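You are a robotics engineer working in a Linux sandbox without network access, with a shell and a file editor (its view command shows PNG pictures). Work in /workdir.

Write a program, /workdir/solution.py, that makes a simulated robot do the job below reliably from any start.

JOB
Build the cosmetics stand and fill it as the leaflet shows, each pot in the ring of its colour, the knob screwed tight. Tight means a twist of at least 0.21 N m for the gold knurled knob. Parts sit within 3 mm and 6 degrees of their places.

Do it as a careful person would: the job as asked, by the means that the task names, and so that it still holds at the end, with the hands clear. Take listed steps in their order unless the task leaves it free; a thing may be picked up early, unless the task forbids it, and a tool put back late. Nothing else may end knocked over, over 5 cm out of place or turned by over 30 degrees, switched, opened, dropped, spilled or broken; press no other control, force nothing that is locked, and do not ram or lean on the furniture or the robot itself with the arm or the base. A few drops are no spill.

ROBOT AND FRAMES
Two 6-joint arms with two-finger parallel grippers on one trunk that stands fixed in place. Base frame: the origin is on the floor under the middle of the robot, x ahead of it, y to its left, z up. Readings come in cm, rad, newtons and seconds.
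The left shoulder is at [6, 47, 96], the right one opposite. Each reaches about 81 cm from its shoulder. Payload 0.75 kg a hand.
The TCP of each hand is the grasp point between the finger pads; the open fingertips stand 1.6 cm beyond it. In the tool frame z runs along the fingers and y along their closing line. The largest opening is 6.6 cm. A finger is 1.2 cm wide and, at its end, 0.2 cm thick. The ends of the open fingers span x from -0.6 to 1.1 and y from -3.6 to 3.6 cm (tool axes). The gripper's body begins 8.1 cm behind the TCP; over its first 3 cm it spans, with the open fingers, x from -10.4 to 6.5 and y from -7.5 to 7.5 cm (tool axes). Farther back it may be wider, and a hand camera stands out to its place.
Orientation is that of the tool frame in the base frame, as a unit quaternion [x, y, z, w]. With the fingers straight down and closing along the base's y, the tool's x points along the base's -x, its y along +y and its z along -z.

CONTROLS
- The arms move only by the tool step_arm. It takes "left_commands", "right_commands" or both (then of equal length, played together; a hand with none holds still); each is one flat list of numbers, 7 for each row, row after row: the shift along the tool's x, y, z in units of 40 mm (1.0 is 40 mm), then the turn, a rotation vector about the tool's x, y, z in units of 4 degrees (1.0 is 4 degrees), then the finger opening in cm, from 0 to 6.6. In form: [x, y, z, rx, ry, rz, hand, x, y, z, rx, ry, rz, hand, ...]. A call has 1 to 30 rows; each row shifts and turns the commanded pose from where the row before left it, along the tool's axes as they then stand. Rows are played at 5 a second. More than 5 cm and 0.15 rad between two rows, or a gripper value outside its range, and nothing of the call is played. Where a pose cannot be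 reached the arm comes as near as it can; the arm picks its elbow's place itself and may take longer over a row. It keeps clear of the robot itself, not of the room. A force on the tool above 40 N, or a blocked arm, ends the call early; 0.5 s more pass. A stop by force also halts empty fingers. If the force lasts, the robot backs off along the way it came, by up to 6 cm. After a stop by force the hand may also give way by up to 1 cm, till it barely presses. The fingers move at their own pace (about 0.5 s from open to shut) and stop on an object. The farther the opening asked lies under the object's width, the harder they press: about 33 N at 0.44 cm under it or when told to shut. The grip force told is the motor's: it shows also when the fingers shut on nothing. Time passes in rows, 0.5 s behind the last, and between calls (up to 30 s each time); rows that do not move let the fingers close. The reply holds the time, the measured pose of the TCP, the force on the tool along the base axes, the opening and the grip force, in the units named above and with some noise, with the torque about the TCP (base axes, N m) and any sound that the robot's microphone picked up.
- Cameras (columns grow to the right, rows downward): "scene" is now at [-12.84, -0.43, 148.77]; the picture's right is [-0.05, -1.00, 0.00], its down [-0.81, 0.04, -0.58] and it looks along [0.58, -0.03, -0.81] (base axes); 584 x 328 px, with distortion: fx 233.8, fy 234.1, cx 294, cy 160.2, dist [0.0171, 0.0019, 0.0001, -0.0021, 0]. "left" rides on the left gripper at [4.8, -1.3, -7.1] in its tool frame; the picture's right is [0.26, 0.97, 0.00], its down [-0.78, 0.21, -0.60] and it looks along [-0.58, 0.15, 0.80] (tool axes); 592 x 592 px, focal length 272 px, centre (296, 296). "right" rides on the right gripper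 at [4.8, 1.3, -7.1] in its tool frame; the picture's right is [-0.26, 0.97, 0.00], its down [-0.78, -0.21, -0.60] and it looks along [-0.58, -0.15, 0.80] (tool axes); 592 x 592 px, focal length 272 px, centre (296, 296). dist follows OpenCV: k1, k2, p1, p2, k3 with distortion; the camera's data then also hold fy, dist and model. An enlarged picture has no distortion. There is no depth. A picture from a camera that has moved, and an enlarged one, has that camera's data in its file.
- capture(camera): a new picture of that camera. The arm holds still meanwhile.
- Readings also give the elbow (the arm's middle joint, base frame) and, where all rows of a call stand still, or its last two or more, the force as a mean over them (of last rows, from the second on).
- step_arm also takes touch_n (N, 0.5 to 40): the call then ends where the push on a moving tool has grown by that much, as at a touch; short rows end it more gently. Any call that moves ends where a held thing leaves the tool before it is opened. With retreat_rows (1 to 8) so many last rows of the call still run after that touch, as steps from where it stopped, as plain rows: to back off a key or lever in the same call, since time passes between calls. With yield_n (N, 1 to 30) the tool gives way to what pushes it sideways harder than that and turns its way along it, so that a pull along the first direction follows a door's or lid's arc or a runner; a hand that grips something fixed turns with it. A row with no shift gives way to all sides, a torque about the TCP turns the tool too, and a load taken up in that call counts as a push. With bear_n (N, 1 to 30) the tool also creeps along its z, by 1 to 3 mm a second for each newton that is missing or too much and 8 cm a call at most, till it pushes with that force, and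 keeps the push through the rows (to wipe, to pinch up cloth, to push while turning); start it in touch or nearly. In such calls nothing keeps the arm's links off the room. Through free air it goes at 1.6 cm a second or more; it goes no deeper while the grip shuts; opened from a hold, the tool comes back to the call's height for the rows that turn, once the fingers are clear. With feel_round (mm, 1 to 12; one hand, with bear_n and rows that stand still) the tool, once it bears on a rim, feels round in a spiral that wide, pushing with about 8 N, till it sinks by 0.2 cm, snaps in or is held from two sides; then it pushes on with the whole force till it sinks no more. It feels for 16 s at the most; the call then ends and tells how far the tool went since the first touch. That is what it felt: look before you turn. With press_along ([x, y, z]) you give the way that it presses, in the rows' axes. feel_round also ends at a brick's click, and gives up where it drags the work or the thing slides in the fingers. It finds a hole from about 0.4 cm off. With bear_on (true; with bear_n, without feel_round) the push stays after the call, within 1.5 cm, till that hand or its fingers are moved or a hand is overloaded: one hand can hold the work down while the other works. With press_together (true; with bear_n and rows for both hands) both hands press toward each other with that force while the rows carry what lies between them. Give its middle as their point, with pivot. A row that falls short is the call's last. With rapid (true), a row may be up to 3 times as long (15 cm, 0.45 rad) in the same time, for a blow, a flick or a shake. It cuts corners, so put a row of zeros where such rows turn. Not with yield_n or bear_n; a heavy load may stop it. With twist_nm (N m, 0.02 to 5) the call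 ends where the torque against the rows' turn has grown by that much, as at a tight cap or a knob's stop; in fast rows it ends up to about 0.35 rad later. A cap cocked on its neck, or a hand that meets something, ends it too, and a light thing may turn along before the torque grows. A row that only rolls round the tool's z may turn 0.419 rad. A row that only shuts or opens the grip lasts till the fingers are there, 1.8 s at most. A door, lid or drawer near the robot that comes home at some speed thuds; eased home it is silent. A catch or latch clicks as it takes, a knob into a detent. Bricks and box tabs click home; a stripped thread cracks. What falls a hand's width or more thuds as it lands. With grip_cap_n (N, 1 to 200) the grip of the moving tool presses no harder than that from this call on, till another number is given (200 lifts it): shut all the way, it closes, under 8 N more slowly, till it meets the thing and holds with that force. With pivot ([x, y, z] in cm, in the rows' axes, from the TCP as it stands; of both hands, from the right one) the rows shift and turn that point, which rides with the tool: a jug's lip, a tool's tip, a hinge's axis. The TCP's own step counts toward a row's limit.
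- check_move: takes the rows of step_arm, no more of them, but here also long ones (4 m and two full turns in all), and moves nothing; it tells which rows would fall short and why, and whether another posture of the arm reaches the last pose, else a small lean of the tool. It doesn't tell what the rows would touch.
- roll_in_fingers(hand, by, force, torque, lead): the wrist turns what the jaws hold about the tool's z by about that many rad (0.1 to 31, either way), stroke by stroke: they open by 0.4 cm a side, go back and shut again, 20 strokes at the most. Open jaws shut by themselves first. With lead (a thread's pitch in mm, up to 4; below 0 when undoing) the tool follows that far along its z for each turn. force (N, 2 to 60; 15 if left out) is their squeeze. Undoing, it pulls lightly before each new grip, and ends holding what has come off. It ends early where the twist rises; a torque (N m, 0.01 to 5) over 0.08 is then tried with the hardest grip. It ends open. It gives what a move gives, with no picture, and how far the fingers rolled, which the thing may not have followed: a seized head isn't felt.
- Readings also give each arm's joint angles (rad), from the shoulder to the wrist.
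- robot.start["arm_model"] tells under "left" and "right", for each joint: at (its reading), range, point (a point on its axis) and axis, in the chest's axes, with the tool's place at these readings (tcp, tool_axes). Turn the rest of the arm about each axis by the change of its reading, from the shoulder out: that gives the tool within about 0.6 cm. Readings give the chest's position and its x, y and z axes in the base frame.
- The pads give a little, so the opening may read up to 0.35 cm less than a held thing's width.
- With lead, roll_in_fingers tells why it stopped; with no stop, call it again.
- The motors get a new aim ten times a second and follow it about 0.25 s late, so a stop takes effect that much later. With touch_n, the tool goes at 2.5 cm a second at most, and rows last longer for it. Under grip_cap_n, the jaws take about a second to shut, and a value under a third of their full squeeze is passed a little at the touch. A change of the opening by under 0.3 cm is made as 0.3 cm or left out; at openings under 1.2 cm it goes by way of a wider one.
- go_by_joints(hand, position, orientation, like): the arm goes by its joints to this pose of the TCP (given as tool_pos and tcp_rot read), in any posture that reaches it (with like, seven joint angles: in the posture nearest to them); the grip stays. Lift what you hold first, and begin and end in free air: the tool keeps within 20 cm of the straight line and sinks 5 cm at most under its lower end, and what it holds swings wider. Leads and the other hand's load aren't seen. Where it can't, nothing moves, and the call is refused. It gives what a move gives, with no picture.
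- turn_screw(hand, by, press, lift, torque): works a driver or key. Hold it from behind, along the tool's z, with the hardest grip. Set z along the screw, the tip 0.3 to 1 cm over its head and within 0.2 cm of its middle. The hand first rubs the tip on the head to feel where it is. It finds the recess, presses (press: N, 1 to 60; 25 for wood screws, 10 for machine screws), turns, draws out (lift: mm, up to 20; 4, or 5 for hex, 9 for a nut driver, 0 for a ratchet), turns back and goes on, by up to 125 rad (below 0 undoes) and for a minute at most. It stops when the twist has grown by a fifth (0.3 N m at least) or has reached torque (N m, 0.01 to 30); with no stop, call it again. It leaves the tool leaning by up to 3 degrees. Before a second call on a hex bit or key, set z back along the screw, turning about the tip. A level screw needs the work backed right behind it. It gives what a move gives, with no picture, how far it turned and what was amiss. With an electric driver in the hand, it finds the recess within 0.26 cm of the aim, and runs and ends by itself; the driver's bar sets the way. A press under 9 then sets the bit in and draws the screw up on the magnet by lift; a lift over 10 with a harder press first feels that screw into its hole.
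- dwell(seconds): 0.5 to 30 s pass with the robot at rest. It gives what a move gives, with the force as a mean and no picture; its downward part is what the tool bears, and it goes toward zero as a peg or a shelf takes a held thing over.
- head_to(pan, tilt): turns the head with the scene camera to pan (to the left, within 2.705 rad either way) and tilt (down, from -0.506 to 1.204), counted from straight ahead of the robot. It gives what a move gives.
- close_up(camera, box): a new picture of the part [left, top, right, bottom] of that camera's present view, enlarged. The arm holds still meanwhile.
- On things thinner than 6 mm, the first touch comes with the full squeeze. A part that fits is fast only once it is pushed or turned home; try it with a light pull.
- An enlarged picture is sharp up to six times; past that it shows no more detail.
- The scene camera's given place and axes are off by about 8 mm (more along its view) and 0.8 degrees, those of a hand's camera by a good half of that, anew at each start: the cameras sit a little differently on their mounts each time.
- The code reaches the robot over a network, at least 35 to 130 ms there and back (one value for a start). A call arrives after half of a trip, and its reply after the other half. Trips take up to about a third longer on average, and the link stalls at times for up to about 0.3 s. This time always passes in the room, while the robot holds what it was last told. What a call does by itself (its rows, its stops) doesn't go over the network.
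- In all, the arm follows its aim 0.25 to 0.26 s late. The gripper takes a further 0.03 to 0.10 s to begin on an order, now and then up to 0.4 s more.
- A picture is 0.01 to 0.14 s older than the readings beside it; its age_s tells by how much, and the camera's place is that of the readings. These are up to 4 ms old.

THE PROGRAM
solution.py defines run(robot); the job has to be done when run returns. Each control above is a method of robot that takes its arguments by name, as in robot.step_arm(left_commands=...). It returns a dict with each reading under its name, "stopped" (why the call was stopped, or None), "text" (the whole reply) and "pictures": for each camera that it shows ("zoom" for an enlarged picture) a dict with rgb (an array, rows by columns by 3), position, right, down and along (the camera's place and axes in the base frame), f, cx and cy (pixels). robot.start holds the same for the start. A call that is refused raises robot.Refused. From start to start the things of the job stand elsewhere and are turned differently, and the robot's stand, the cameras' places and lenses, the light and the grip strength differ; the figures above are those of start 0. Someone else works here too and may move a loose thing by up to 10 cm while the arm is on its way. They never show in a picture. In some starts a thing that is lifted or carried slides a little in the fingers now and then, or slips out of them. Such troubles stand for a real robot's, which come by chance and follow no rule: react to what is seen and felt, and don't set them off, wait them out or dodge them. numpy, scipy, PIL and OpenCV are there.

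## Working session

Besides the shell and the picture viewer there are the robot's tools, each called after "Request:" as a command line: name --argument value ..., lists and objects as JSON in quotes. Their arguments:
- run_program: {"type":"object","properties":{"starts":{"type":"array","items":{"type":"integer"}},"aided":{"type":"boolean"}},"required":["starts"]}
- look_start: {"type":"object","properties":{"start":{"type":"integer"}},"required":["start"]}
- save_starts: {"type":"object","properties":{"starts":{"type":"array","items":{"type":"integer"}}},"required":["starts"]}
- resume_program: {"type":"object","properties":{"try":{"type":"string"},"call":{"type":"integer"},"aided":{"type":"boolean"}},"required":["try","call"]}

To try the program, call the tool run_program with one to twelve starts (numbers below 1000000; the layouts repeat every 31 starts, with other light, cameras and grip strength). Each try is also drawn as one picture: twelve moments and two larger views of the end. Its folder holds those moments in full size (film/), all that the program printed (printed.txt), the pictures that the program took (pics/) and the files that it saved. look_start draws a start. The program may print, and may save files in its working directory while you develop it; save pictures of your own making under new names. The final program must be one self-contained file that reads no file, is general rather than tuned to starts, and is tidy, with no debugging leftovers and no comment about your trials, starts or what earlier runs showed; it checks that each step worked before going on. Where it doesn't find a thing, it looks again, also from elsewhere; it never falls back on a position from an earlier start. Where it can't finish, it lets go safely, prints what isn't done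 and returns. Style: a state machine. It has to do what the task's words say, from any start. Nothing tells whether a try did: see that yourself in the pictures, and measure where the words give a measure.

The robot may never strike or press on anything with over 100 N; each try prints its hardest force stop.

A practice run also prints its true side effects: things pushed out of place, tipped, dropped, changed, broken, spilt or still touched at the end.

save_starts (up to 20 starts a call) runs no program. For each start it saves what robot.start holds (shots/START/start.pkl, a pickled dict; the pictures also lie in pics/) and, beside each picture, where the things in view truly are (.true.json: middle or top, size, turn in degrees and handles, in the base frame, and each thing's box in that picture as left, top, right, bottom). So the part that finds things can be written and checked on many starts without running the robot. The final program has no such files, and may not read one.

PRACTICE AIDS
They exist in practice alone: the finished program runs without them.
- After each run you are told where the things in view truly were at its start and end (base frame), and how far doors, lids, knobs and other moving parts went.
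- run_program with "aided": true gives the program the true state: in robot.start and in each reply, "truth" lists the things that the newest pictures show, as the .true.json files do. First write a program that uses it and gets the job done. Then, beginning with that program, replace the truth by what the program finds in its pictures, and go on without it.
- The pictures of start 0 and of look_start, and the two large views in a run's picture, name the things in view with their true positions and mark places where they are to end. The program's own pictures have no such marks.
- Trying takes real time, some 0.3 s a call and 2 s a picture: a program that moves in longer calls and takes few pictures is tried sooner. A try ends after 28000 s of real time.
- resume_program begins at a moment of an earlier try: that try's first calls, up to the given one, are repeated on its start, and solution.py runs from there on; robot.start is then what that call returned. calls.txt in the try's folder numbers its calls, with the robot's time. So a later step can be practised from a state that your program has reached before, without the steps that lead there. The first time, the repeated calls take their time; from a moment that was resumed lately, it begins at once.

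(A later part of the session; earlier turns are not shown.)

```bash
cd /workdir && cat src/c_parts.py src/d_vision.py
```

```text
# ------------------------------------------------------------------ the parts
# A part's frame stands at the middle of its base, with z up its axis.

TABLE, MAT = 74.0, 75.0
MAT_HALF = np.array([15.45, 38.95])
RACKS = np.array([(8.6, y, 0) for y in (-15.0, -19.0, -23.0, -27.0)])
RAILS = np.array([-2.9, 15.2, 0.7])
RING_CIRCLE, SOCKET_CIRCLE = 5.7, 4.9
PLATE, SQUARE_TOP, POST_TOP = 0.99, 10.19, 20.6
DIVIDER_MIDDLE = 5.24
FINGERTIP = 1.6


def diagonal(k, radius):
    return rot_z((k + 0.5) * np.pi / 2)[:2, 0] * radius


def add_pan(s, inner, outer, plate, rim, bore=0.0):
    s.tube(bore, outer, 0, plate, outline=False)
    s.tube(inner, outer, 0, rim)
    for r, z in ((outer, rim), (inner, rim), (inner, plate), (outer, 0)):
        s.circle(r, z)


def add_ring(s, inner, outer, low, high, at=(0, 0), chamfer=0.1):
    s.tube(inner, outer, low, high - chamfer, at)
    s.tube(inner + chamfer, outer, low, high, at, outline=False)
    for r, z in ((outer, high), (outer, low), (inner, low), (inner + chamfer, high), (inner, high - chamfer)):
        s.circle(r, z, at)


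def add_square_hub(s, low, high):
    s.box((-1.3, -1.3, low), (1.3, 1.3, high))
    s.square(0.655, high)


def foot_shape():
    s = Shape()
    add_pan(s, 9.19, 9.5, PLATE, 2.08)
    for k in range(4):
        add_ring(s, 2.064, 2.4, PLATE, 1.59, diagonal(k, RING_CIRCLE))
        for side in (1, -1):
            s.box((8.33, side * 0.272, PLATE), (9.1, side * 0.524, 1.99), k, "top side")
    s.box((-0.478, -0.478, PLATE), (0.478, 0.478, SQUARE_TOP))
    s.tube(0, 0.426, SQUARE_TOP, 18.59)
    s.tube(0, 0.395, 18.59, POST_TOP - 0.1)
    s.circle(0.426, 18.59)
    s.circle(0.3, POST_TOP)
    s.paint("white", (2.0, PLATE), (9.0, PLATE))
    return s


def column_shape():
    s = Shape()
    add_square_hub(s, 0, 7.0)
    for k in range(4):
        for side in (1, -1):
            s.box((1.3, side * 0.244, 0), (1.99, side * 0.549, 7.0), k)
    s.paint("white", (0.85, 7.0), (1.2, 7.0))
    return s


def pot_shape(colour):
    s = Shape()
    s.tube(0, 2.0, 0, 4.08)
    s.tube(0, 1.85, 0, 4.2, outline=False)
    for r, z in ((2.0, 0.05), (2.0, 1.0), (2.0, 2.32), (2.0, 2.87), (1.85, 4.2)):
        s.circle(r, z)
    s.paint(colour, (0.5, 4.2), (1.8, 4.2))
    s.paint(colour, (2.0, 2.5), (2.0, 4.0))
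    return s


def divider_shape():
    s = Shape()
    s.box((-3.8, -0.2, 0), (3.8, 0.2, 6.0))
    s.paints.append(("pink", np.linspace((-3.6, 0, 6.0), (3.6, 0, 6.0), 30)))
    return s


def tray_shape():
    s = Shape()
    add_pan(s, 6.93, 7.2, 0.45, 0.95, 0.6)
    for k in range(4):
        add_ring(s, 1.06, 1.32, 0.45, 2.05, diagonal(k, SOCKET_CIRCLE))
    add_square_hub(s, 0.45, 2.6)
    s.paint("white", (2.0, 0.45), (6.8, 0.45))
    return s


def lipstick_shape():
    s = Shape()
    s.tube(0, 1.0, 0, 7.1)
    s.tube(0, 0.89, 0, 7.2, outline=False)
    for r, z in ((1.0, 0), (1.0, 2.6), (0.89, 7.2)):
        s.circle(r, z)
    s.paint("gold", (1.0, 0.2), (1.0, 2.4))
    s.paint("red", (1.0, 2.8), (1.0, 7.1))
    return s


def spacer_shape():
    s = Shape()
    add_ring(s, 0.47, 1.1, 0, 6.6)
    s.paint("gold", (1.1, 0.1), (1.1, 6.5))
    return s


def washer_shape():
    s = Shape()
    add_ring(s, 0.44, 1.2, 0, 0.4, chamfer=0.07)
    s.paint("white", (0.65, 0.4), (1.05, 0.4))
    return s


def dish_shape():
    s = Shape()
    add_pan(s, 4.75, 5.0, 0.45, 1.2, 0.447)
    add_ring(s, 0.447, 1.226, 0.45, 1.5)
    s.paint("pink", (1.6, 0.45), (4.6, 0.45))
    return s


def knob_shape():
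    s = Shape()
    s.tube(0, 0.98, 0, 0.94)
    s.tube(0, 1.45, 0.94, 2.17)
    s.tube(0, 1.08, 2.17, 2.55, outline=False)
    for r, z in ((0.98, 0), (1.45, 0.94), (1.45, 2.17), (1.08, 2.55)):
        s.circle(r, z)
    s.paint("gold", (1.45, 1.0), (1.45, 2.1))
    s.paint("gold", (1.4, 2.2), (0.9, 2.55))
    return s


def mat_shape():
    s = Shape()
    s.box((*-MAT_HALF, TABLE - MAT), (*MAT_HALF, 0), edges="top")
    return s


def fixtures_shape():
    """The dividers' racks and the washer's rails, in the mat's frame."""
    s = Shape()
    for middle, y, _ in RACKS:
        for x in (middle - 2.65, middle + 2.65):
            for side in (1, -1):
                s.box((x - 0.55, y + side * 0.25, 0), (x + 0.55, y + side * 0.55, 1.5), edges="")
    for side in (1, -1):
        s.box(RAILS + (side * 0.55, -1.9, -RAILS[2]), RAILS + (side * 0.85, 1.9, 0), edges="")
    return s


def room_shapes():
    """The table, the walls of its alcove and the room that the leaflet takes, in the mat's frame."""
    shapes = []
    for a, b in (((-22.5, -62, -9), (49, 62, TABLE - MAT)), ((-22.5, -75, -9), (60, -61.5, 150)),
                 ((-60, 61.5, -9), (60, 75, 150)), ((21, -36, -1), (49, 24, 30))):
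        shapes.append(Shape())
        shapes[-1].box(a, b, edges="")
    return shapes


def platform_shape():
    """The robot's own platform, in the base frame."""
    s = Shape()
    s.box((-30, -60, 70), (17.5, 60, 83), edges="")
    return s


@dataclass(eq=False)
class Grip:
    """A way to hold a part: the tool's pose in the part's frame, and the part's width there."""
    tool: np.ndarray
    width: float
    cost: float


def grips(width, height, bite, tilts, x=0.0, about=0.0, cost=0.0):
    """Grips that cross the part's axis at a height, a bite behind the fingertips; the first tilt is the best."""
    return [Grip(shift(x, 0, height) @ spin(about * DEG) @ pose(rot_y(np.pi - t * DEG)) @ shift(z=bite - FINGERTIP),
                 width, cost + 0.3 * k) for k, t in enumerate(tilts)]


@dataclass(eq=False)
class Kind:
    name: str
    shape: Shape
    folds: int            # turns about its axis that leave it the same; 0 for a round part
    colour: str
    patch: tuple          # the height and the radius of what has that colour
    grips: list
    can_lie: bool = False

    @property
    def radius(self):
        return float(self.shape.bounds[1, 0])

    @property
    def height(self):
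        return float(self.shape.bounds[1, 2])

    @property
    def middle(self):
        return UP * min(self.height / 2, self.patch[0])

    @property
    def turns(self):
        n = self.folds or 24
        return np.array([spin(2 * np.pi * k / n) for k in range(n)])


LYING = (55, 62, 75, 90, -90, 110, -110, 125, -125)
FOOT = Kind("foot", foot_shape(), 4, "white", (1.0, 8.0),
            grips(0.8, 19.0, 1.4, (30, 15, 45, 0, 58)) + grips(0.8, 20.0, 0.55, (20, 0, 35, 50), cost=2))
COLUMN = Kind("column", column_shape(), 4, "white", (7.0, 1.6),
              grips(3.98, 5.5, 1.6, (57, 65, 73)) + grips(3.68, 5.5, 1.9, (57, 65, 73), about=45, cost=1.5)
              + grips(3.98, 5.5, 1.2, (30, 45) + LYING, cost=3), True)
POTS = [Kind(f"{colour} pot", pot_shape(colour), 0, colour, (3.8, 1.9),
             grips(4.0, 3.2, 1.2, (30, 20, 42, 10, 52)) + grips(4.0, 2.7, 0.8, LYING, cost=2), True)
        for colour in ("blue", "purple", "green", "yellow")]
DIVIDER = Kind("divider", divider_shape(), 2, "pink", (6.0, 1.0), grips(0.4, 4.9, 1.4, (40, 50, 32, 60), x=-1.8))
TRAY = Kind("tray", tray_shape(), 4, "white", (0.5, 6.0), grips(2.6, 1.95, 0.9, (35, 42, 28, 50)))
LIPSTICK = Kind("lipstick", lipstick_shape(), 0, "red", (4.9, 1.6),
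                grips(2.0, 5.8, 1.3, (35, 25, 45, 12, 55, 65)) + grips(2.0, 5.2, 0.45, LYING, cost=2), True)
SPACER = Kind("spacer", spacer_shape(), 0, "gold", (3.3, 1.8),
              grips(2.2, 5.5, 1.3, (35, 45, 25, 55, 65, 75)) + grips(2.2, 5.0, 0.5, LYING, cost=2), True)
DISH = Kind("dish", dish_shape(), 0, "pink", (0.6, 4.5), grips(2.45, 1.4, 0.45, (28, 20, 36, 45, 52)))
WASHER = Kind("washer", washer_shape(), 0, "white", (0.4, 1.1),
              grips(2.4, 0.25, 0.3, (20, 10, 30, 40)))
KNOB = Kind("knob", knob_shape(), 0, "gold", (1.8, 1.4),
            grips(2.9, 1.6, 0.9, (0,)) + grips(2.9, 1.6, 0.7, (30, 42, 52), cost=1))


# ------------------------------------------------------------------ pictures

def camera_pose(picture):
    axes = np.array([picture["right"], picture["down"], picture["along"]]).T
    return pose(Rotation.from_matrix(axes).as_matrix(), picture["position"])


def stitched(tiles):
    """One picture out of enlarged ones that were taken from the same place."""
    f = np.mean([t["f"] for t in tiles])
    centres = [np.array([t["cx"], t["cy"]]) for t in tiles]
    low = np.min([-c / t["f"] for t, c in zip(tiles, centres)], 0)
    high = np.max([(t["rgb"].shape[1::-1] - c) / t["f"] for t, c in zip(tiles, centres)], 0)
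    size = ((high - low) * f).astype(int)
    rgb = np.zeros((size[1], size[0], 3), np.uint8)
    for t, c in zip(tiles, centres):
        scale = f / t["f"]
        warp = np.c_[np.eye(2) * scale, (0.5 - c) * scale - low * f - 0.5]
        cv2.warpAffine(np.asarray(t["rgb"], np.uint8), warp, size.tolist(), rgb, cv2.INTER_LINEAR, cv2.BORDER_TRANSPARENT)
    return dict(tiles[0], rgb=rgb, f=f, cx=-low[0] * f, cy=-low[1] * f)


class View:
    """One picture without distortion, and the pose of its camera (z along the view)."""

    BINS = 8

    def __init__(self, picture):
        self.f, self.centre = picture["f"], np.array([picture["cx"], picture["cy"]]) - 0.5
        self.rgb = np.ascontiguousarray(picture["rgb"], np.uint8)
        self.pose = camera_pose(picture)
        self.size = np.array(self.rgb.shape[1::-1])
        tone = (np.arange(256, dtype=np.float32) / 255 + 0.01) ** 0.65 * 255
        self.tone = cv2.GaussianBlur(tone[self.rgb], (0, 0), 0.9)
        gx = cv2.Sobel(self.tone, cv2.CV_32F, 1, 0) / 8
        gy = cv2.Sobel(self.tone, cv2.CV_32F, 0, 1) / 8
        xx, yy, xy = (gx * gx).sum(2), (gy * gy).sum(2), (gx * gy).sum(2)
        self.slope = np.sqrt((xx + yy + np.hypot(xx - yy, 2 * xy)) / 2)
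        self.facing = np.arctan2(2 * xy, xx - yy) / 2
        self.grain = float(np.clip(np.percentile(self.slope[::3, ::3], 35), 0.5, 3.0))
        self._gaps = None

    @property
    def eye(self):
        return self.pose[:3, 3]

    def project(self, points):
        """Pixels and depths of points."""
        local = (np.asarray(points, float) - self.eye) @ self.pose[:3, :3]
        depth = np.maximum(local[..., 2:], 1e-3)
        return self.centre + self.f * local[..., :2] / depth, depth[..., 0]

    def shows(self, pixels, border=2):
        return ((pixels >= border) & (pixels <= self.size - 1 - border)).all(-1)

    def ground(self, pixels, height):
        """Where the rays through these pixels meet a level plane."""
        flat = (np.asarray(pixels, float) - self.centre) / self.f
        rays = np.concatenate([flat, np.ones_like(flat[..., :1])], -1) @ self.pose[:3, :3].T
        return self.eye + rays * (height - self.eye[2]) / rays[..., 2:]

    def sample(self, image, points):
        """The values of an image of this view where it shows a table of points; 0 outside it."""
        at = self.project(points)[0].clip(-9999, 9999).astype(np.float32)
        return cv2.remap(image, at[..., 0], at[..., 1], cv2.INTER_LINEAR)

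    def gaps(self):
        """For each edge direction, every pixel's distance from the next edge of that direction."""
        if self._gaps is None:
            rows, cols = np.indices(self.slope.shape, np.float32)
            dx, dy = np.cos(self.facing), np.sin(self.facing)
            ridge = self.slope > 2.2 * self.grain + 0.6
            for s in (1, -1):
                ridge &= self.slope >= cv2.remap(self.slope, cols + s * dx, rows + s * dy, cv2.INTER_LINEAR)
            _, labels, stats, _ = cv2.connectedComponentsWithStats(ridge.astype(np.uint8))
            ridge &= stats[labels, cv2.CC_STAT_AREA] >= 6
            maps = []
            for b in range(self.BINS):
                alike = np.abs(wrap(self.facing - b * np.pi / self.BINS, np.pi)) < 0.33
                maps.append(cv2.distanceTransform((~(ridge & alike)).astype(np.uint8), cv2.DIST_L2, 3))
            self._gaps = np.minimum(maps, 200)
        return self._gaps

    def crossings(self, pixels, normals, reach):
        """Edges met along each normal: their offsets in pixels and their weights (0 where there is none)."""
        steps = np.arange(-reach - 2, reach + 3)
        tangents = normals[:, ::-1] * (1, -1)
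        profile = 0
        for along in (-1.5, 0, 1.5):
            at = ((pixels + along * tangents)[:, None] + steps[:, None] * normals[:, None]).astype(np.float32)
            profile = profile + cv2.remap(self.tone, at[..., 0], at[..., 1], cv2.INTER_LINEAR,
                                          borderMode=cv2.BORDER_REPLICATE) / 3
        slope = np.linalg.norm(profile[:, 2:] - profile[:, :-2], axis=2) / 2
        before, here, after = slope[:, :-2], slope[:, 1:-1], slope[:, 2:]
        peak = (here >= before) & (here > after) & (here > 1.5 * self.grain + 0.4)
        offsets = steps[2:-2] + np.clip((after - before) / (2 * (2 * here - before - after) + 1e-6), -0.5, 0.5)
        return offsets, np.where(peak, here ** 2 / (here ** 2 + (3 * self.grain + 1) ** 2), 0)


def hidden(points, eye, bodies, skin):
    """Which points the bodies (shapes with their poses) hide from eye."""
    out = np.zeros(len(points), bool)
    if len(points):
        middle = points.mean(0)
        ray, size = middle - eye, np.linalg.norm(points - middle, axis=1).max()
        for shape, place in bodies:
            to_body = apply(place, shape.bounds.mean(0)) - eye
            aside = norm(to_body - ray * min(max(to_body @ ray / (ray @ ray), 0), 1))
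            if aside < size + norm(shape.bounds[1] - shape.bounds[0]) / 2:
                back = inverse(place)
                out[~out] = shape.hides(apply(back, points[~out]), apply(back, eye), skin)
    return out


def visible_edges(view, bodies, others, spacing):
    """Points and tangents of the edges of bodies that the view can show, some spacing pixels apart."""
    found = []
    for shape, place in bodies:
        rows = shape.edges(apply(inverse(place), view.eye))
        points, tangents = apply(place, rows[:, :3]), rows[:, 3:] @ place[:3, :3].T
        pixels, depth = view.project(points)
        length = np.linalg.norm(view.project(points + tangents * Shape.PITCH)[0] - pixels, axis=1)
        keep = view.shows(pixels) & (depth > 1) & ((np.arange(len(rows)) * 0.618034) % 1 < length / spacing)
        found.append(np.c_[points, tangents][keep])
    found = np.concatenate(found)
    for group, skin in ((bodies, Shape.SKIN), (others, -0.05)):
        found = found[~hidden(found[:, :3], view.eye, group, skin)]
    return found[:, :3], found[:, 3:]


def image_motion(view, points, tangents, about):
    """Pixels, edge normals, and how the pixels move with a step of the body (see nudged)."""
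    pixels, depth = view.project(points)
    flat = (pixels - view.centre) / view.f
    axes = view.pose[:3, :3].T
    by_shift = (axes[:2] - flat[..., None] * axes[2]) * (view.f / depth)[:, None, None]
    along = (by_shift * tangents[:, None]).sum(2)
    normals = along[:, ::-1] * (1, -1) / (np.linalg.norm(along, axis=1, keepdims=True) + 1e-9)
    return pixels, normals, np.concatenate([by_shift, np.cross((points - about)[:, None], by_shift)], 2)


def spread(place=0.0, height=None, lean=0.0, yaw=None):
    """A square root of the covariance of a step: cm sideways and upward, degrees of lean and yaw."""
    height, yaw = place if height is None else height, lean if yaw is None else yaw
    return np.diag([place, place, height, lean * DEG, lean * DEG, yaw * DEG])


@dataclass
class Fit:
    pose: np.ndarray
    match: float          # share of the visible edges that the pictures show
    count: int            # number of edge points that could be seen
    doubt: np.ndarray     # standard error of the step at the body's middle


class Fitter:
    """Finds the pose of rigidly joined shapes from their edges in some views."""

    def __init__(self, views, bodies, others=(), middle=(0, 0, 0)):
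        self.views, self.bodies, self.others, self.middle = views, bodies, list(others), middle
        self.rng = np.random.default_rng(0)

    def edges(self, view, place, spacing):
        return visible_edges(view, [(s, place @ m) for s, m in self.bodies], self.others, spacing)

    def search(self, guess, root, keep):
        """The best few poses near a guess, by annealed sampling."""
        about = apply(guess, self.middle)
        tables = []
        for view in self.views:
            points, tangents = self.edges(view, guess, 5)
            pick = self.rng.permutation(len(points))[:260 // len(self.views)]
            if len(pick) > 5:
                pixels, normals, motion = image_motion(view, points[pick], tangents[pick], about)
                bins = np.round(np.arctan2(normals[:, 1], normals[:, 0]) / np.pi * View.BINS).astype(int)
                tables.append((view, pixels, (motion @ root).astype(np.float32), bins % View.BINS))
        if not tables:
            return [guess]
        size = root.shape[1]
        cloud = self.rng.normal(size=(2500, size)).astype(np.float32)
        stiff = sum(np.einsum("nij,nik->jk", m, m) / len(m) for _, _, m, _ in tables) / len(tables)
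        blur = np.sqrt(np.trace(stiff)) / 4
        for _ in range(9):
            blur = max(blur, 1.2)
            score = -0.004 * (cloud ** 2).sum(1)
            for view, pixels, motion, bins in tables:
                at = np.rint(pixels[..., None] + motion @ cloud.T).astype(int)
                gap = view.gaps()[bins[:, None], at[:, 1].clip(0, view.size[1] - 1),
                                  at[:, 0].clip(0, view.size[0] - 1)]
                score += (1 / (1 + (gap / blur) ** 2)).mean(0) / len(tables)
            cloud = cloud[np.argsort(-score)[:70]]
            if blur <= 1.2:
                break
            scatter = np.linalg.cholesky(np.linalg.inv(stiff / (1.3 * blur) ** 2 + 4 * np.eye(size)))
            noise = self.rng.normal(size=(1050, size)) @ scatter.T
            cloud = np.r_[cloud, np.tile(cloud, (15, 1)) + noise].astype(np.float32)
            blur *= 0.62
        best = []
        for c in cloud:
            if len(best) < keep and all((c - b) @ stiff @ (c - b) > 9 for b in best):
                best.append(c)
        return [nudged(guess, root @ b, about) for b in best]

    def refine(self, place, guess, root, widths=(5.0, 3.0, 1.8, 1.0)):
        """Robust least squares on the edge offsets, with the guess and its spread as a prior."""
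        about = apply(guess, self.middle)
        z = np.linalg.lstsq(root, step_between(guess, place, about), rcond=None)[0]
        match, count, system = 0.0, 0, np.eye(len(z))
        for width in widths:
            place = nudged(guess, root @ z, about)
            reach, rows, offsets, weights = int(2 * width + 2), [], [], []
            for view in self.views:
                points, tangents = self.edges(view, place, 5)
                if len(points):
                    pixels, normals, motion = image_motion(view, points, tangents, apply(place, self.middle))
                    o, w = view.crossings(pixels, normals, reach)
                    rows.append((motion * normals[..., None]).sum(1) @ root)
                    offsets.append(o)
                    weights.append(w)
            if not rows:
                break
            rows, offsets, weights = np.concatenate(rows), np.concatenate(offsets), np.concatenate(weights)
            index, change = np.arange(len(rows)), np.zeros(len(z))
            for _ in range(5):
                miss = offsets - (rows @ change)[:, None]
                pull = weights / (1 + (miss / width) ** 2) ** 2
                best = pull.argmax(1)
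                w = pull[index, best] / (2.5 * width) ** 2
                system = rows.T @ (rows * w[:, None]) + np.eye(len(z))
                change = np.linalg.solve(system, rows.T @ (w * offsets[index, best]) - z)
            z = z + change
            miss = offsets - (rows @ change)[:, None]
            match, count = float((np.sqrt(weights) * np.exp(-(miss / 1.5) ** 4)).max(1).mean()), len(rows)
        doubt = np.sqrt(np.diag(root @ np.linalg.solve(system, root.T)))
        return Fit(nudged(guess, root @ z, about), match, count, doubt)

    def find(self, guess, root, keep=3):
        fits = [self.refine(p, guess, root) for p in self.search(guess, root, keep)]
        return max(fits, key=lambda fit: fit.match)
```

```bash
cd /workdir && cat src/e_arm.py
```

```text
# ------------------------------------------------------------------ arms

class Trouble(Exception):
    """A step did not work as planned."""


class Linkage:
    """Kinematics and bulk of one arm; joint angles are counted alike on both sides."""

    UPPER, CRANK, FORE, HAND = np.hypot(30, 6), np.arctan2(6, 30), 30.0, 19.97
    REACH = 59.0
    LOW = np.array([-2.0, -1.60, 0.15, -2.6, 0.25, -2.9])
    HIGH = np.array([2.0, 1.15, 2.80, 2.6, 2.05, 2.9])

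    def __init__(self, hand, chest):
        self.hand, self.base = hand, shift(*np.add(chest, (6, 47 * hand, 0)))
        self.finger = np.array([(x, r + 0.05 * (FINGERTIP - z), z, r)
                                for z in (1.45, 1.0, 0.4, -0.3, -1.1, -2.0, -3.0, -4.2, -5.5, -7.0)
                                for r in [np.interp(z, (-4, 1.6), (1.05, 0.13))]
                                for half in [np.interp(z, (-6, -5, 1.6), (2.0, 2.7, 0.6)) - r]
                                for x in np.linspace(-half, half, 4 if z > -2.5 else 3)])
        self.palm = np.array([(x, y, -9.3, 1.7) for x in (-1.2, 1.2) for y in np.linspace(-6.2, 6.2, 7)]
                             + [(-1.4, y, -12.0, 3.1) for y in (-1.5, 1.5)]
                             + [(x, y, -12.3, 2.6) for x in (-5.5, -7.5, -9.5) for y in (-1, 1)]
                             + [(3.5, -1.4 * hand, -9.0, 1.5), (5.4, -1.45 * hand, -7.9, 1.8), (0, 0, -16, 3.8)])

    def chain(self, q):
        """The tool's pose, and the places of wrist and elbow."""
        waist = self.base[:3, :3] @ rot_z(q[0])
        elbow = self.base[:3, 3] + waist @ rot_y(q[1] + self.CRANK)[:, 2] * self.UPPER
        fore = waist @ rot_y(q[1] + q[2])
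        wrist = elbow + fore[:, 2] * self.FORE
        rot = fore @ rot_z(q[3]) @ rot_y(q[4]) @ rot_z(q[5])
        return pose(rot, wrist + rot[:, 2] * self.HAND), wrist, elbow

    def tool(self, q):
        return self.chain(q)[0]

    def wrist(self, tools):
        """The wrist's place, counted from the shoulder."""
        return (tools[..., :3, 3] - tools[..., :3, 2] * self.HAND - self.base[:3, 3]) @ self.base[:3, :3]

    def posture(self, tools):
        """The joint angles for each tool pose, with the wrist bent forward."""
        w = self.wrist(tools)
        span = np.linalg.norm(w, axis=-1)
        waist = np.arctan2(w[..., 1], w[..., 0])
        bend = np.arccos(np.clip((span ** 2 - self.UPPER ** 2 - self.FORE ** 2) / (2 * self.UPPER * self.FORE), -1, 1))
        upper = np.arccos(w[..., 2] / span) - np.arctan2(self.FORE * np.sin(bend), self.UPPER + self.FORE * np.cos(bend))
        cw, sw, cp, sp = np.cos(waist), np.sin(waist), np.cos(upper + bend), np.sin(upper + bend)
        fore = np.stack([np.stack(axis, -1) for axis in
                         ((cw * cp, sw * cp, -sp), (-sw, cw, 0 * sw), (cw * sp, sw * sp, cp))], -2)
        r = fore @ self.base[:3, :3].T @ tools[..., :3, :3]
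        return np.stack([waist, upper - self.CRANK, bend + self.CRANK, np.arctan2(r[..., 1, 2], r[..., 0, 2]),
                         np.arccos(np.clip(r[..., 2, 2], -1, 1)), np.arctan2(r[..., 2, 1], -r[..., 2, 0])], -1)

    def reaches(self, tools, spare=0.0):
        q = self.posture(tools)
        within = ((q > self.LOW + 0.1 * spare) & (q < self.HIGH - 0.1 * spare)).all(-1)
        return within & (np.linalg.norm(self.wrist(tools), axis=-1) < self.REACH - spare)

    def fingers(self, opening):
        """Balls (middle and radius) that fill the fingers, in the tool's frame."""
        one = self.finger + (0, opening / 2, 0, 0)
        return np.r_[one, one * (1, -1, 1, 1)]

    def bulk(self, q, opening, load=()):
        """Balls that fill the forearm, the gripper and its load, in the base frame."""
        tool, wrist, elbow = self.chain(q)
        hand = np.r_[self.fingers(opening), self.palm, np.reshape(load, (-1, 4))]
        fore = np.c_[np.linspace(wrist, elbow, 6), np.full(6, 4.3)]
        return np.r_[np.c_[apply(tool, hand[:, :3]), hand[:, 3]], fore]


class Arm(Linkage):
    """One arm with its gripper and camera. Poses are true ones; `read` is the arm as its motors tell it."""

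    OPEN = 6.6
    BACK_OFF = np.array([0.009, 0.032, 0.018, 0, 0, 0])

    def __init__(self, robot, side, readings):
        super().__init__(1 if side == "left" else -1, readings["chest position"])
        self.robot, self.side, self.readings = robot, side, readings
        self.read = Linkage(self.hand, readings["chest position"])
        self.offsets, self.mount_error = np.zeros(6), np.eye(4)
        self.mount = inverse(self.read_pose) @ camera_pose(readings["pictures"][side])
        self.lens = readings["pictures"][side]
        self.aim, self.opening = self.read_pose, self.OPEN
        self.park = self.posture(pose(rot_y(np.pi), (24, 39 * self.hand, 109)))

    @property
    def read_pose(self):
        turn, place = (self.readings[f"{self.side}_{name}"] for name in ("tcp_rot", "tool_pos"))
        return pose(Rotation.from_quat(turn).as_matrix(), place)

    @property
    def joints(self):
        return self.read.posture(self.read_pose) + self.offsets

    @property
    def pose(self):
        return self.tool(self.joints)

    @property
    def width(self):
        return self.readings[f"{self.side}_gripper_width"]

    def read_of(self, true):
        return self.read.tool(self.posture(true) - self.offsets)

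    def screen(self):
        """The fingers, as they hide things from the hand's own camera."""
        return Shape(self.fingers(self.width)), self.pose

    def look(self, points=None, margin=0.0):
        """A view of the hand's camera: the whole picture, or enlarged round some points."""
        box = None
        if points is not None:
            local = apply(inverse(self.pose @ self.mount_error @ self.mount), points)
            depth = np.maximum(local[:, 2:], 2.0)
            pixels = self.lens["f"] * local[:, :2] / depth + (self.lens["cx"], self.lens["cy"])
            whole = self.lens["rgb"].shape[0]
            size = max(np.ptp(pixels, axis=0).max() + 2 * margin * self.lens["f"] / depth.min(), whole / 4)
            if size < 0.85 * whole:
                corner = ((pixels.min(0) + pixels.max(0) - size) / 2).clip(0, whole - size - 0.1)
                box = np.r_[corner, corner + size].round(1).tolist()
        if box:
            view = View(self.robot.close_up(camera=self.side, box=box)["pictures"]["zoom"])
        else:
            view = View(self.robot.capture(camera=self.side)["pictures"][self.side])
        view.read_joints = self.read.posture(view.pose @ inverse(self.mount))
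        view.tool = self.tool(view.read_joints + self.offsets)
        view.pose = view.tool @ self.mount_error @ self.mount
        return view

    def call(self, control, **arguments):
        try:
            reply = getattr(self.robot, control)(**arguments)
        except self.robot.Refused as refusal:
            self.aim = self.read_pose
            raise Trouble(f"the {self.side} arm refused a move: {refusal}")
        self.readings.update({k: v for k, v in reply.items() if k != "pictures"})
        return reply

    def play(self, aims, **options):
        """Steps the command through these poses, one row each."""
        for first in range(0, len(aims), 30):
            rows = []
            for aim in aims[first:first + 30]:
                step = inverse(self.aim) @ aim
                move, turn = (step[:3, 3] / 4).round(3), (vector_of(step[:3, :3]) / (4 * DEG)).round(3)
                self.aim = self.aim @ pose(rot_of(turn * 4 * DEG), move * 4)
                rows += [*move.tolist(), *turn.tolist(), float(self.opening)]
            reply = self.call("step_arm", **{f"{self.side}_commands": rows}, **options)
            if reply["stopped"]:
                self.aim = self.read_pose
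                raise Trouble(f"the {self.side} arm stopped: {reply['stopped']}")

    @staticmethod
    def paced(path, shift_step, turn_step):
        """Poses along a path (a function of the share of the way), at most these steps apart, easing in and out."""
        shares = np.linspace(0, 1, 25)
        poses = [path(share) for share in shares]
        steps = np.array([step_between(a, b, a[:3, 3]) for a, b in zip(poses, poses[1:])])
        sizes = np.maximum(np.linalg.norm(steps[:, :3], axis=1) / shift_step, np.linalg.norm(steps[:, 3:], axis=1) / turn_step)
        way = np.r_[0, np.cumsum(sizes + 1e-6)]
        speeds = np.ones(int(way[-1]) + (3 if way[-1] > 2 else 1))
        if len(speeds) > 3:
            speeds[[0, 1, -2, -1]] = 0.3, 0.7, 0.7, 0.3
        return [path(share) for share in np.interp(np.cumsum(speeds) / speeds.sum() * way[-1], way, shares)]

    def sag(self, q):
        """How far the joints give way under the arm's own weight."""
        return np.zeros(6)

    def travel(self, postures, speed=1.0):
        """Goes through these postures, with all joints moving evenly between them."""
        aims, here = [], self.read.posture(self.aim)
        for q in postures:
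            there = q - self.offsets - self.sag(q)
            aims += self.paced(lambda share: self.read.tool(here + share * (there - here)), 4.4 * speed, 0.13 * speed)
            here = there
        self.play(aims)
        if norm(self.pose[:3, 3] - self.tool(postures[-1])[:3, 3]) > 4:
            self.aim = self.read_pose
            raise Trouble(f"the {self.side} arm fell short")

    def glide(self, move, step=1.5, **options):
        """Shifts the tool in a straight line."""
        start, move = self.aim, self.read_pose[:3, :3] @ self.pose[:3, :3].T @ move
        self.play(self.paced(lambda share: shift(*move * share) @ start, step, 1.0), **options)

    def steer(self, target, step=2.0):
        """Moves and turns the tool in a straight line by what lies between it and the target."""
        start, end = self.aim, self.read_of(target) @ inverse(self.read_pose) @ self.aim
        self.play(self.paced(lambda share: blend(start, end, share), step, 0.08))

    def settle(self, point, target, tolerance, rounds=5):
        """Brings a point of the tool's frame to a target. The joints stick, so each try comes from the same side."""
        for done in range(rounds + 1):
            miss = target - apply(self.pose, point)
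            if done == rounds or done and norm(miss) < tolerance:
                return norm(miss)
            aim = shift(*self.read_pose[:3, :3] @ self.pose[:3, :3].T @ miss * (0.75 if done > 1 else 1)) @ self.aim
            q = self.read.posture(aim)
            back = shift(*self.read.chain(q - self.BACK_OFF)[1] - self.read.chain(q)[1]) @ aim
            self.play([blend(self.aim, back, 0.5), back, blend(back, aim, 0.5), aim])

    def grip(self, opening, **options):
        self.opening = opening
        self.play([self.aim], **options)

    def swing(self, q):
        """Goes by the joints to a posture."""
        aim = self.read.tool(q)
        signs = np.array([-self.hand, 1, 1, -self.hand, 1, -self.hand])
        reply = self.call("go_by_joints", hand=self.side, position=aim[:3, 3].tolist(),
                          orientation=Rotation.from_matrix(aim[:3, :3]).as_quat().tolist(),
                          like=np.insert(q * signs, 2, 0).tolist())
        self.aim = self.read_pose if reply["stopped"] else aim
        if reply["stopped"]:
            raise Trouble(f"the {self.side} arm stopped: {reply['stopped']}")

    def stow(self):
        """Goes to the parking posture without knowing the room: folded close when it starts on the outer side."""
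        q = self.joints
        if q[0] * self.hand > -0.1:
            folded = np.array([q[0], -0.87, 1.9, 0, 1.95, np.pi / 2 * self.hand])
            self.swing(folded)
            self.swing(np.r_[self.park[0], folded[1:]])
        elif self.pose[2, 3] < self.tool(self.park)[2, 3] - 3:
            self.swing(np.minimum(q + (0, -0.22, 0, 0, 0.22, 0), self.HIGH))
        self.swing(self.park)


class Head:
    """The scene camera, which stays turned to the table."""

    def __init__(self, robot):
        self.robot, self.correction = robot, np.eye(4)
        robot.head_to(pan=0.0, tilt=0.9)
        self.whole = View(robot.capture(camera="scene")["pictures"]["scene"])

    def look(self, points, columns=1, rows=1):
        """A view round some points, stitched from enlarged pictures."""
        pixels = self.whole.project(apply(inverse(self.correction), points))[0]
        low, high = pixels.min(0).clip(0, self.whole.size - 20), pixels.max(0).clip(20, self.whole.size)
        tile, tiles = (high - low) / (columns, rows), []
        for at in np.ndindex(columns, rows):
            box = np.r_[(low + tile * at - 3).clip(0), np.minimum(low + tile * at + tile + 3, self.whole.size)]
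            tiles.append(self.robot.close_up(camera="scene", box=box.tolist())["pictures"]["zoom"])
        view = View(stitched(tiles))
        view.pose = self.correction @ view.pose
        return view
```

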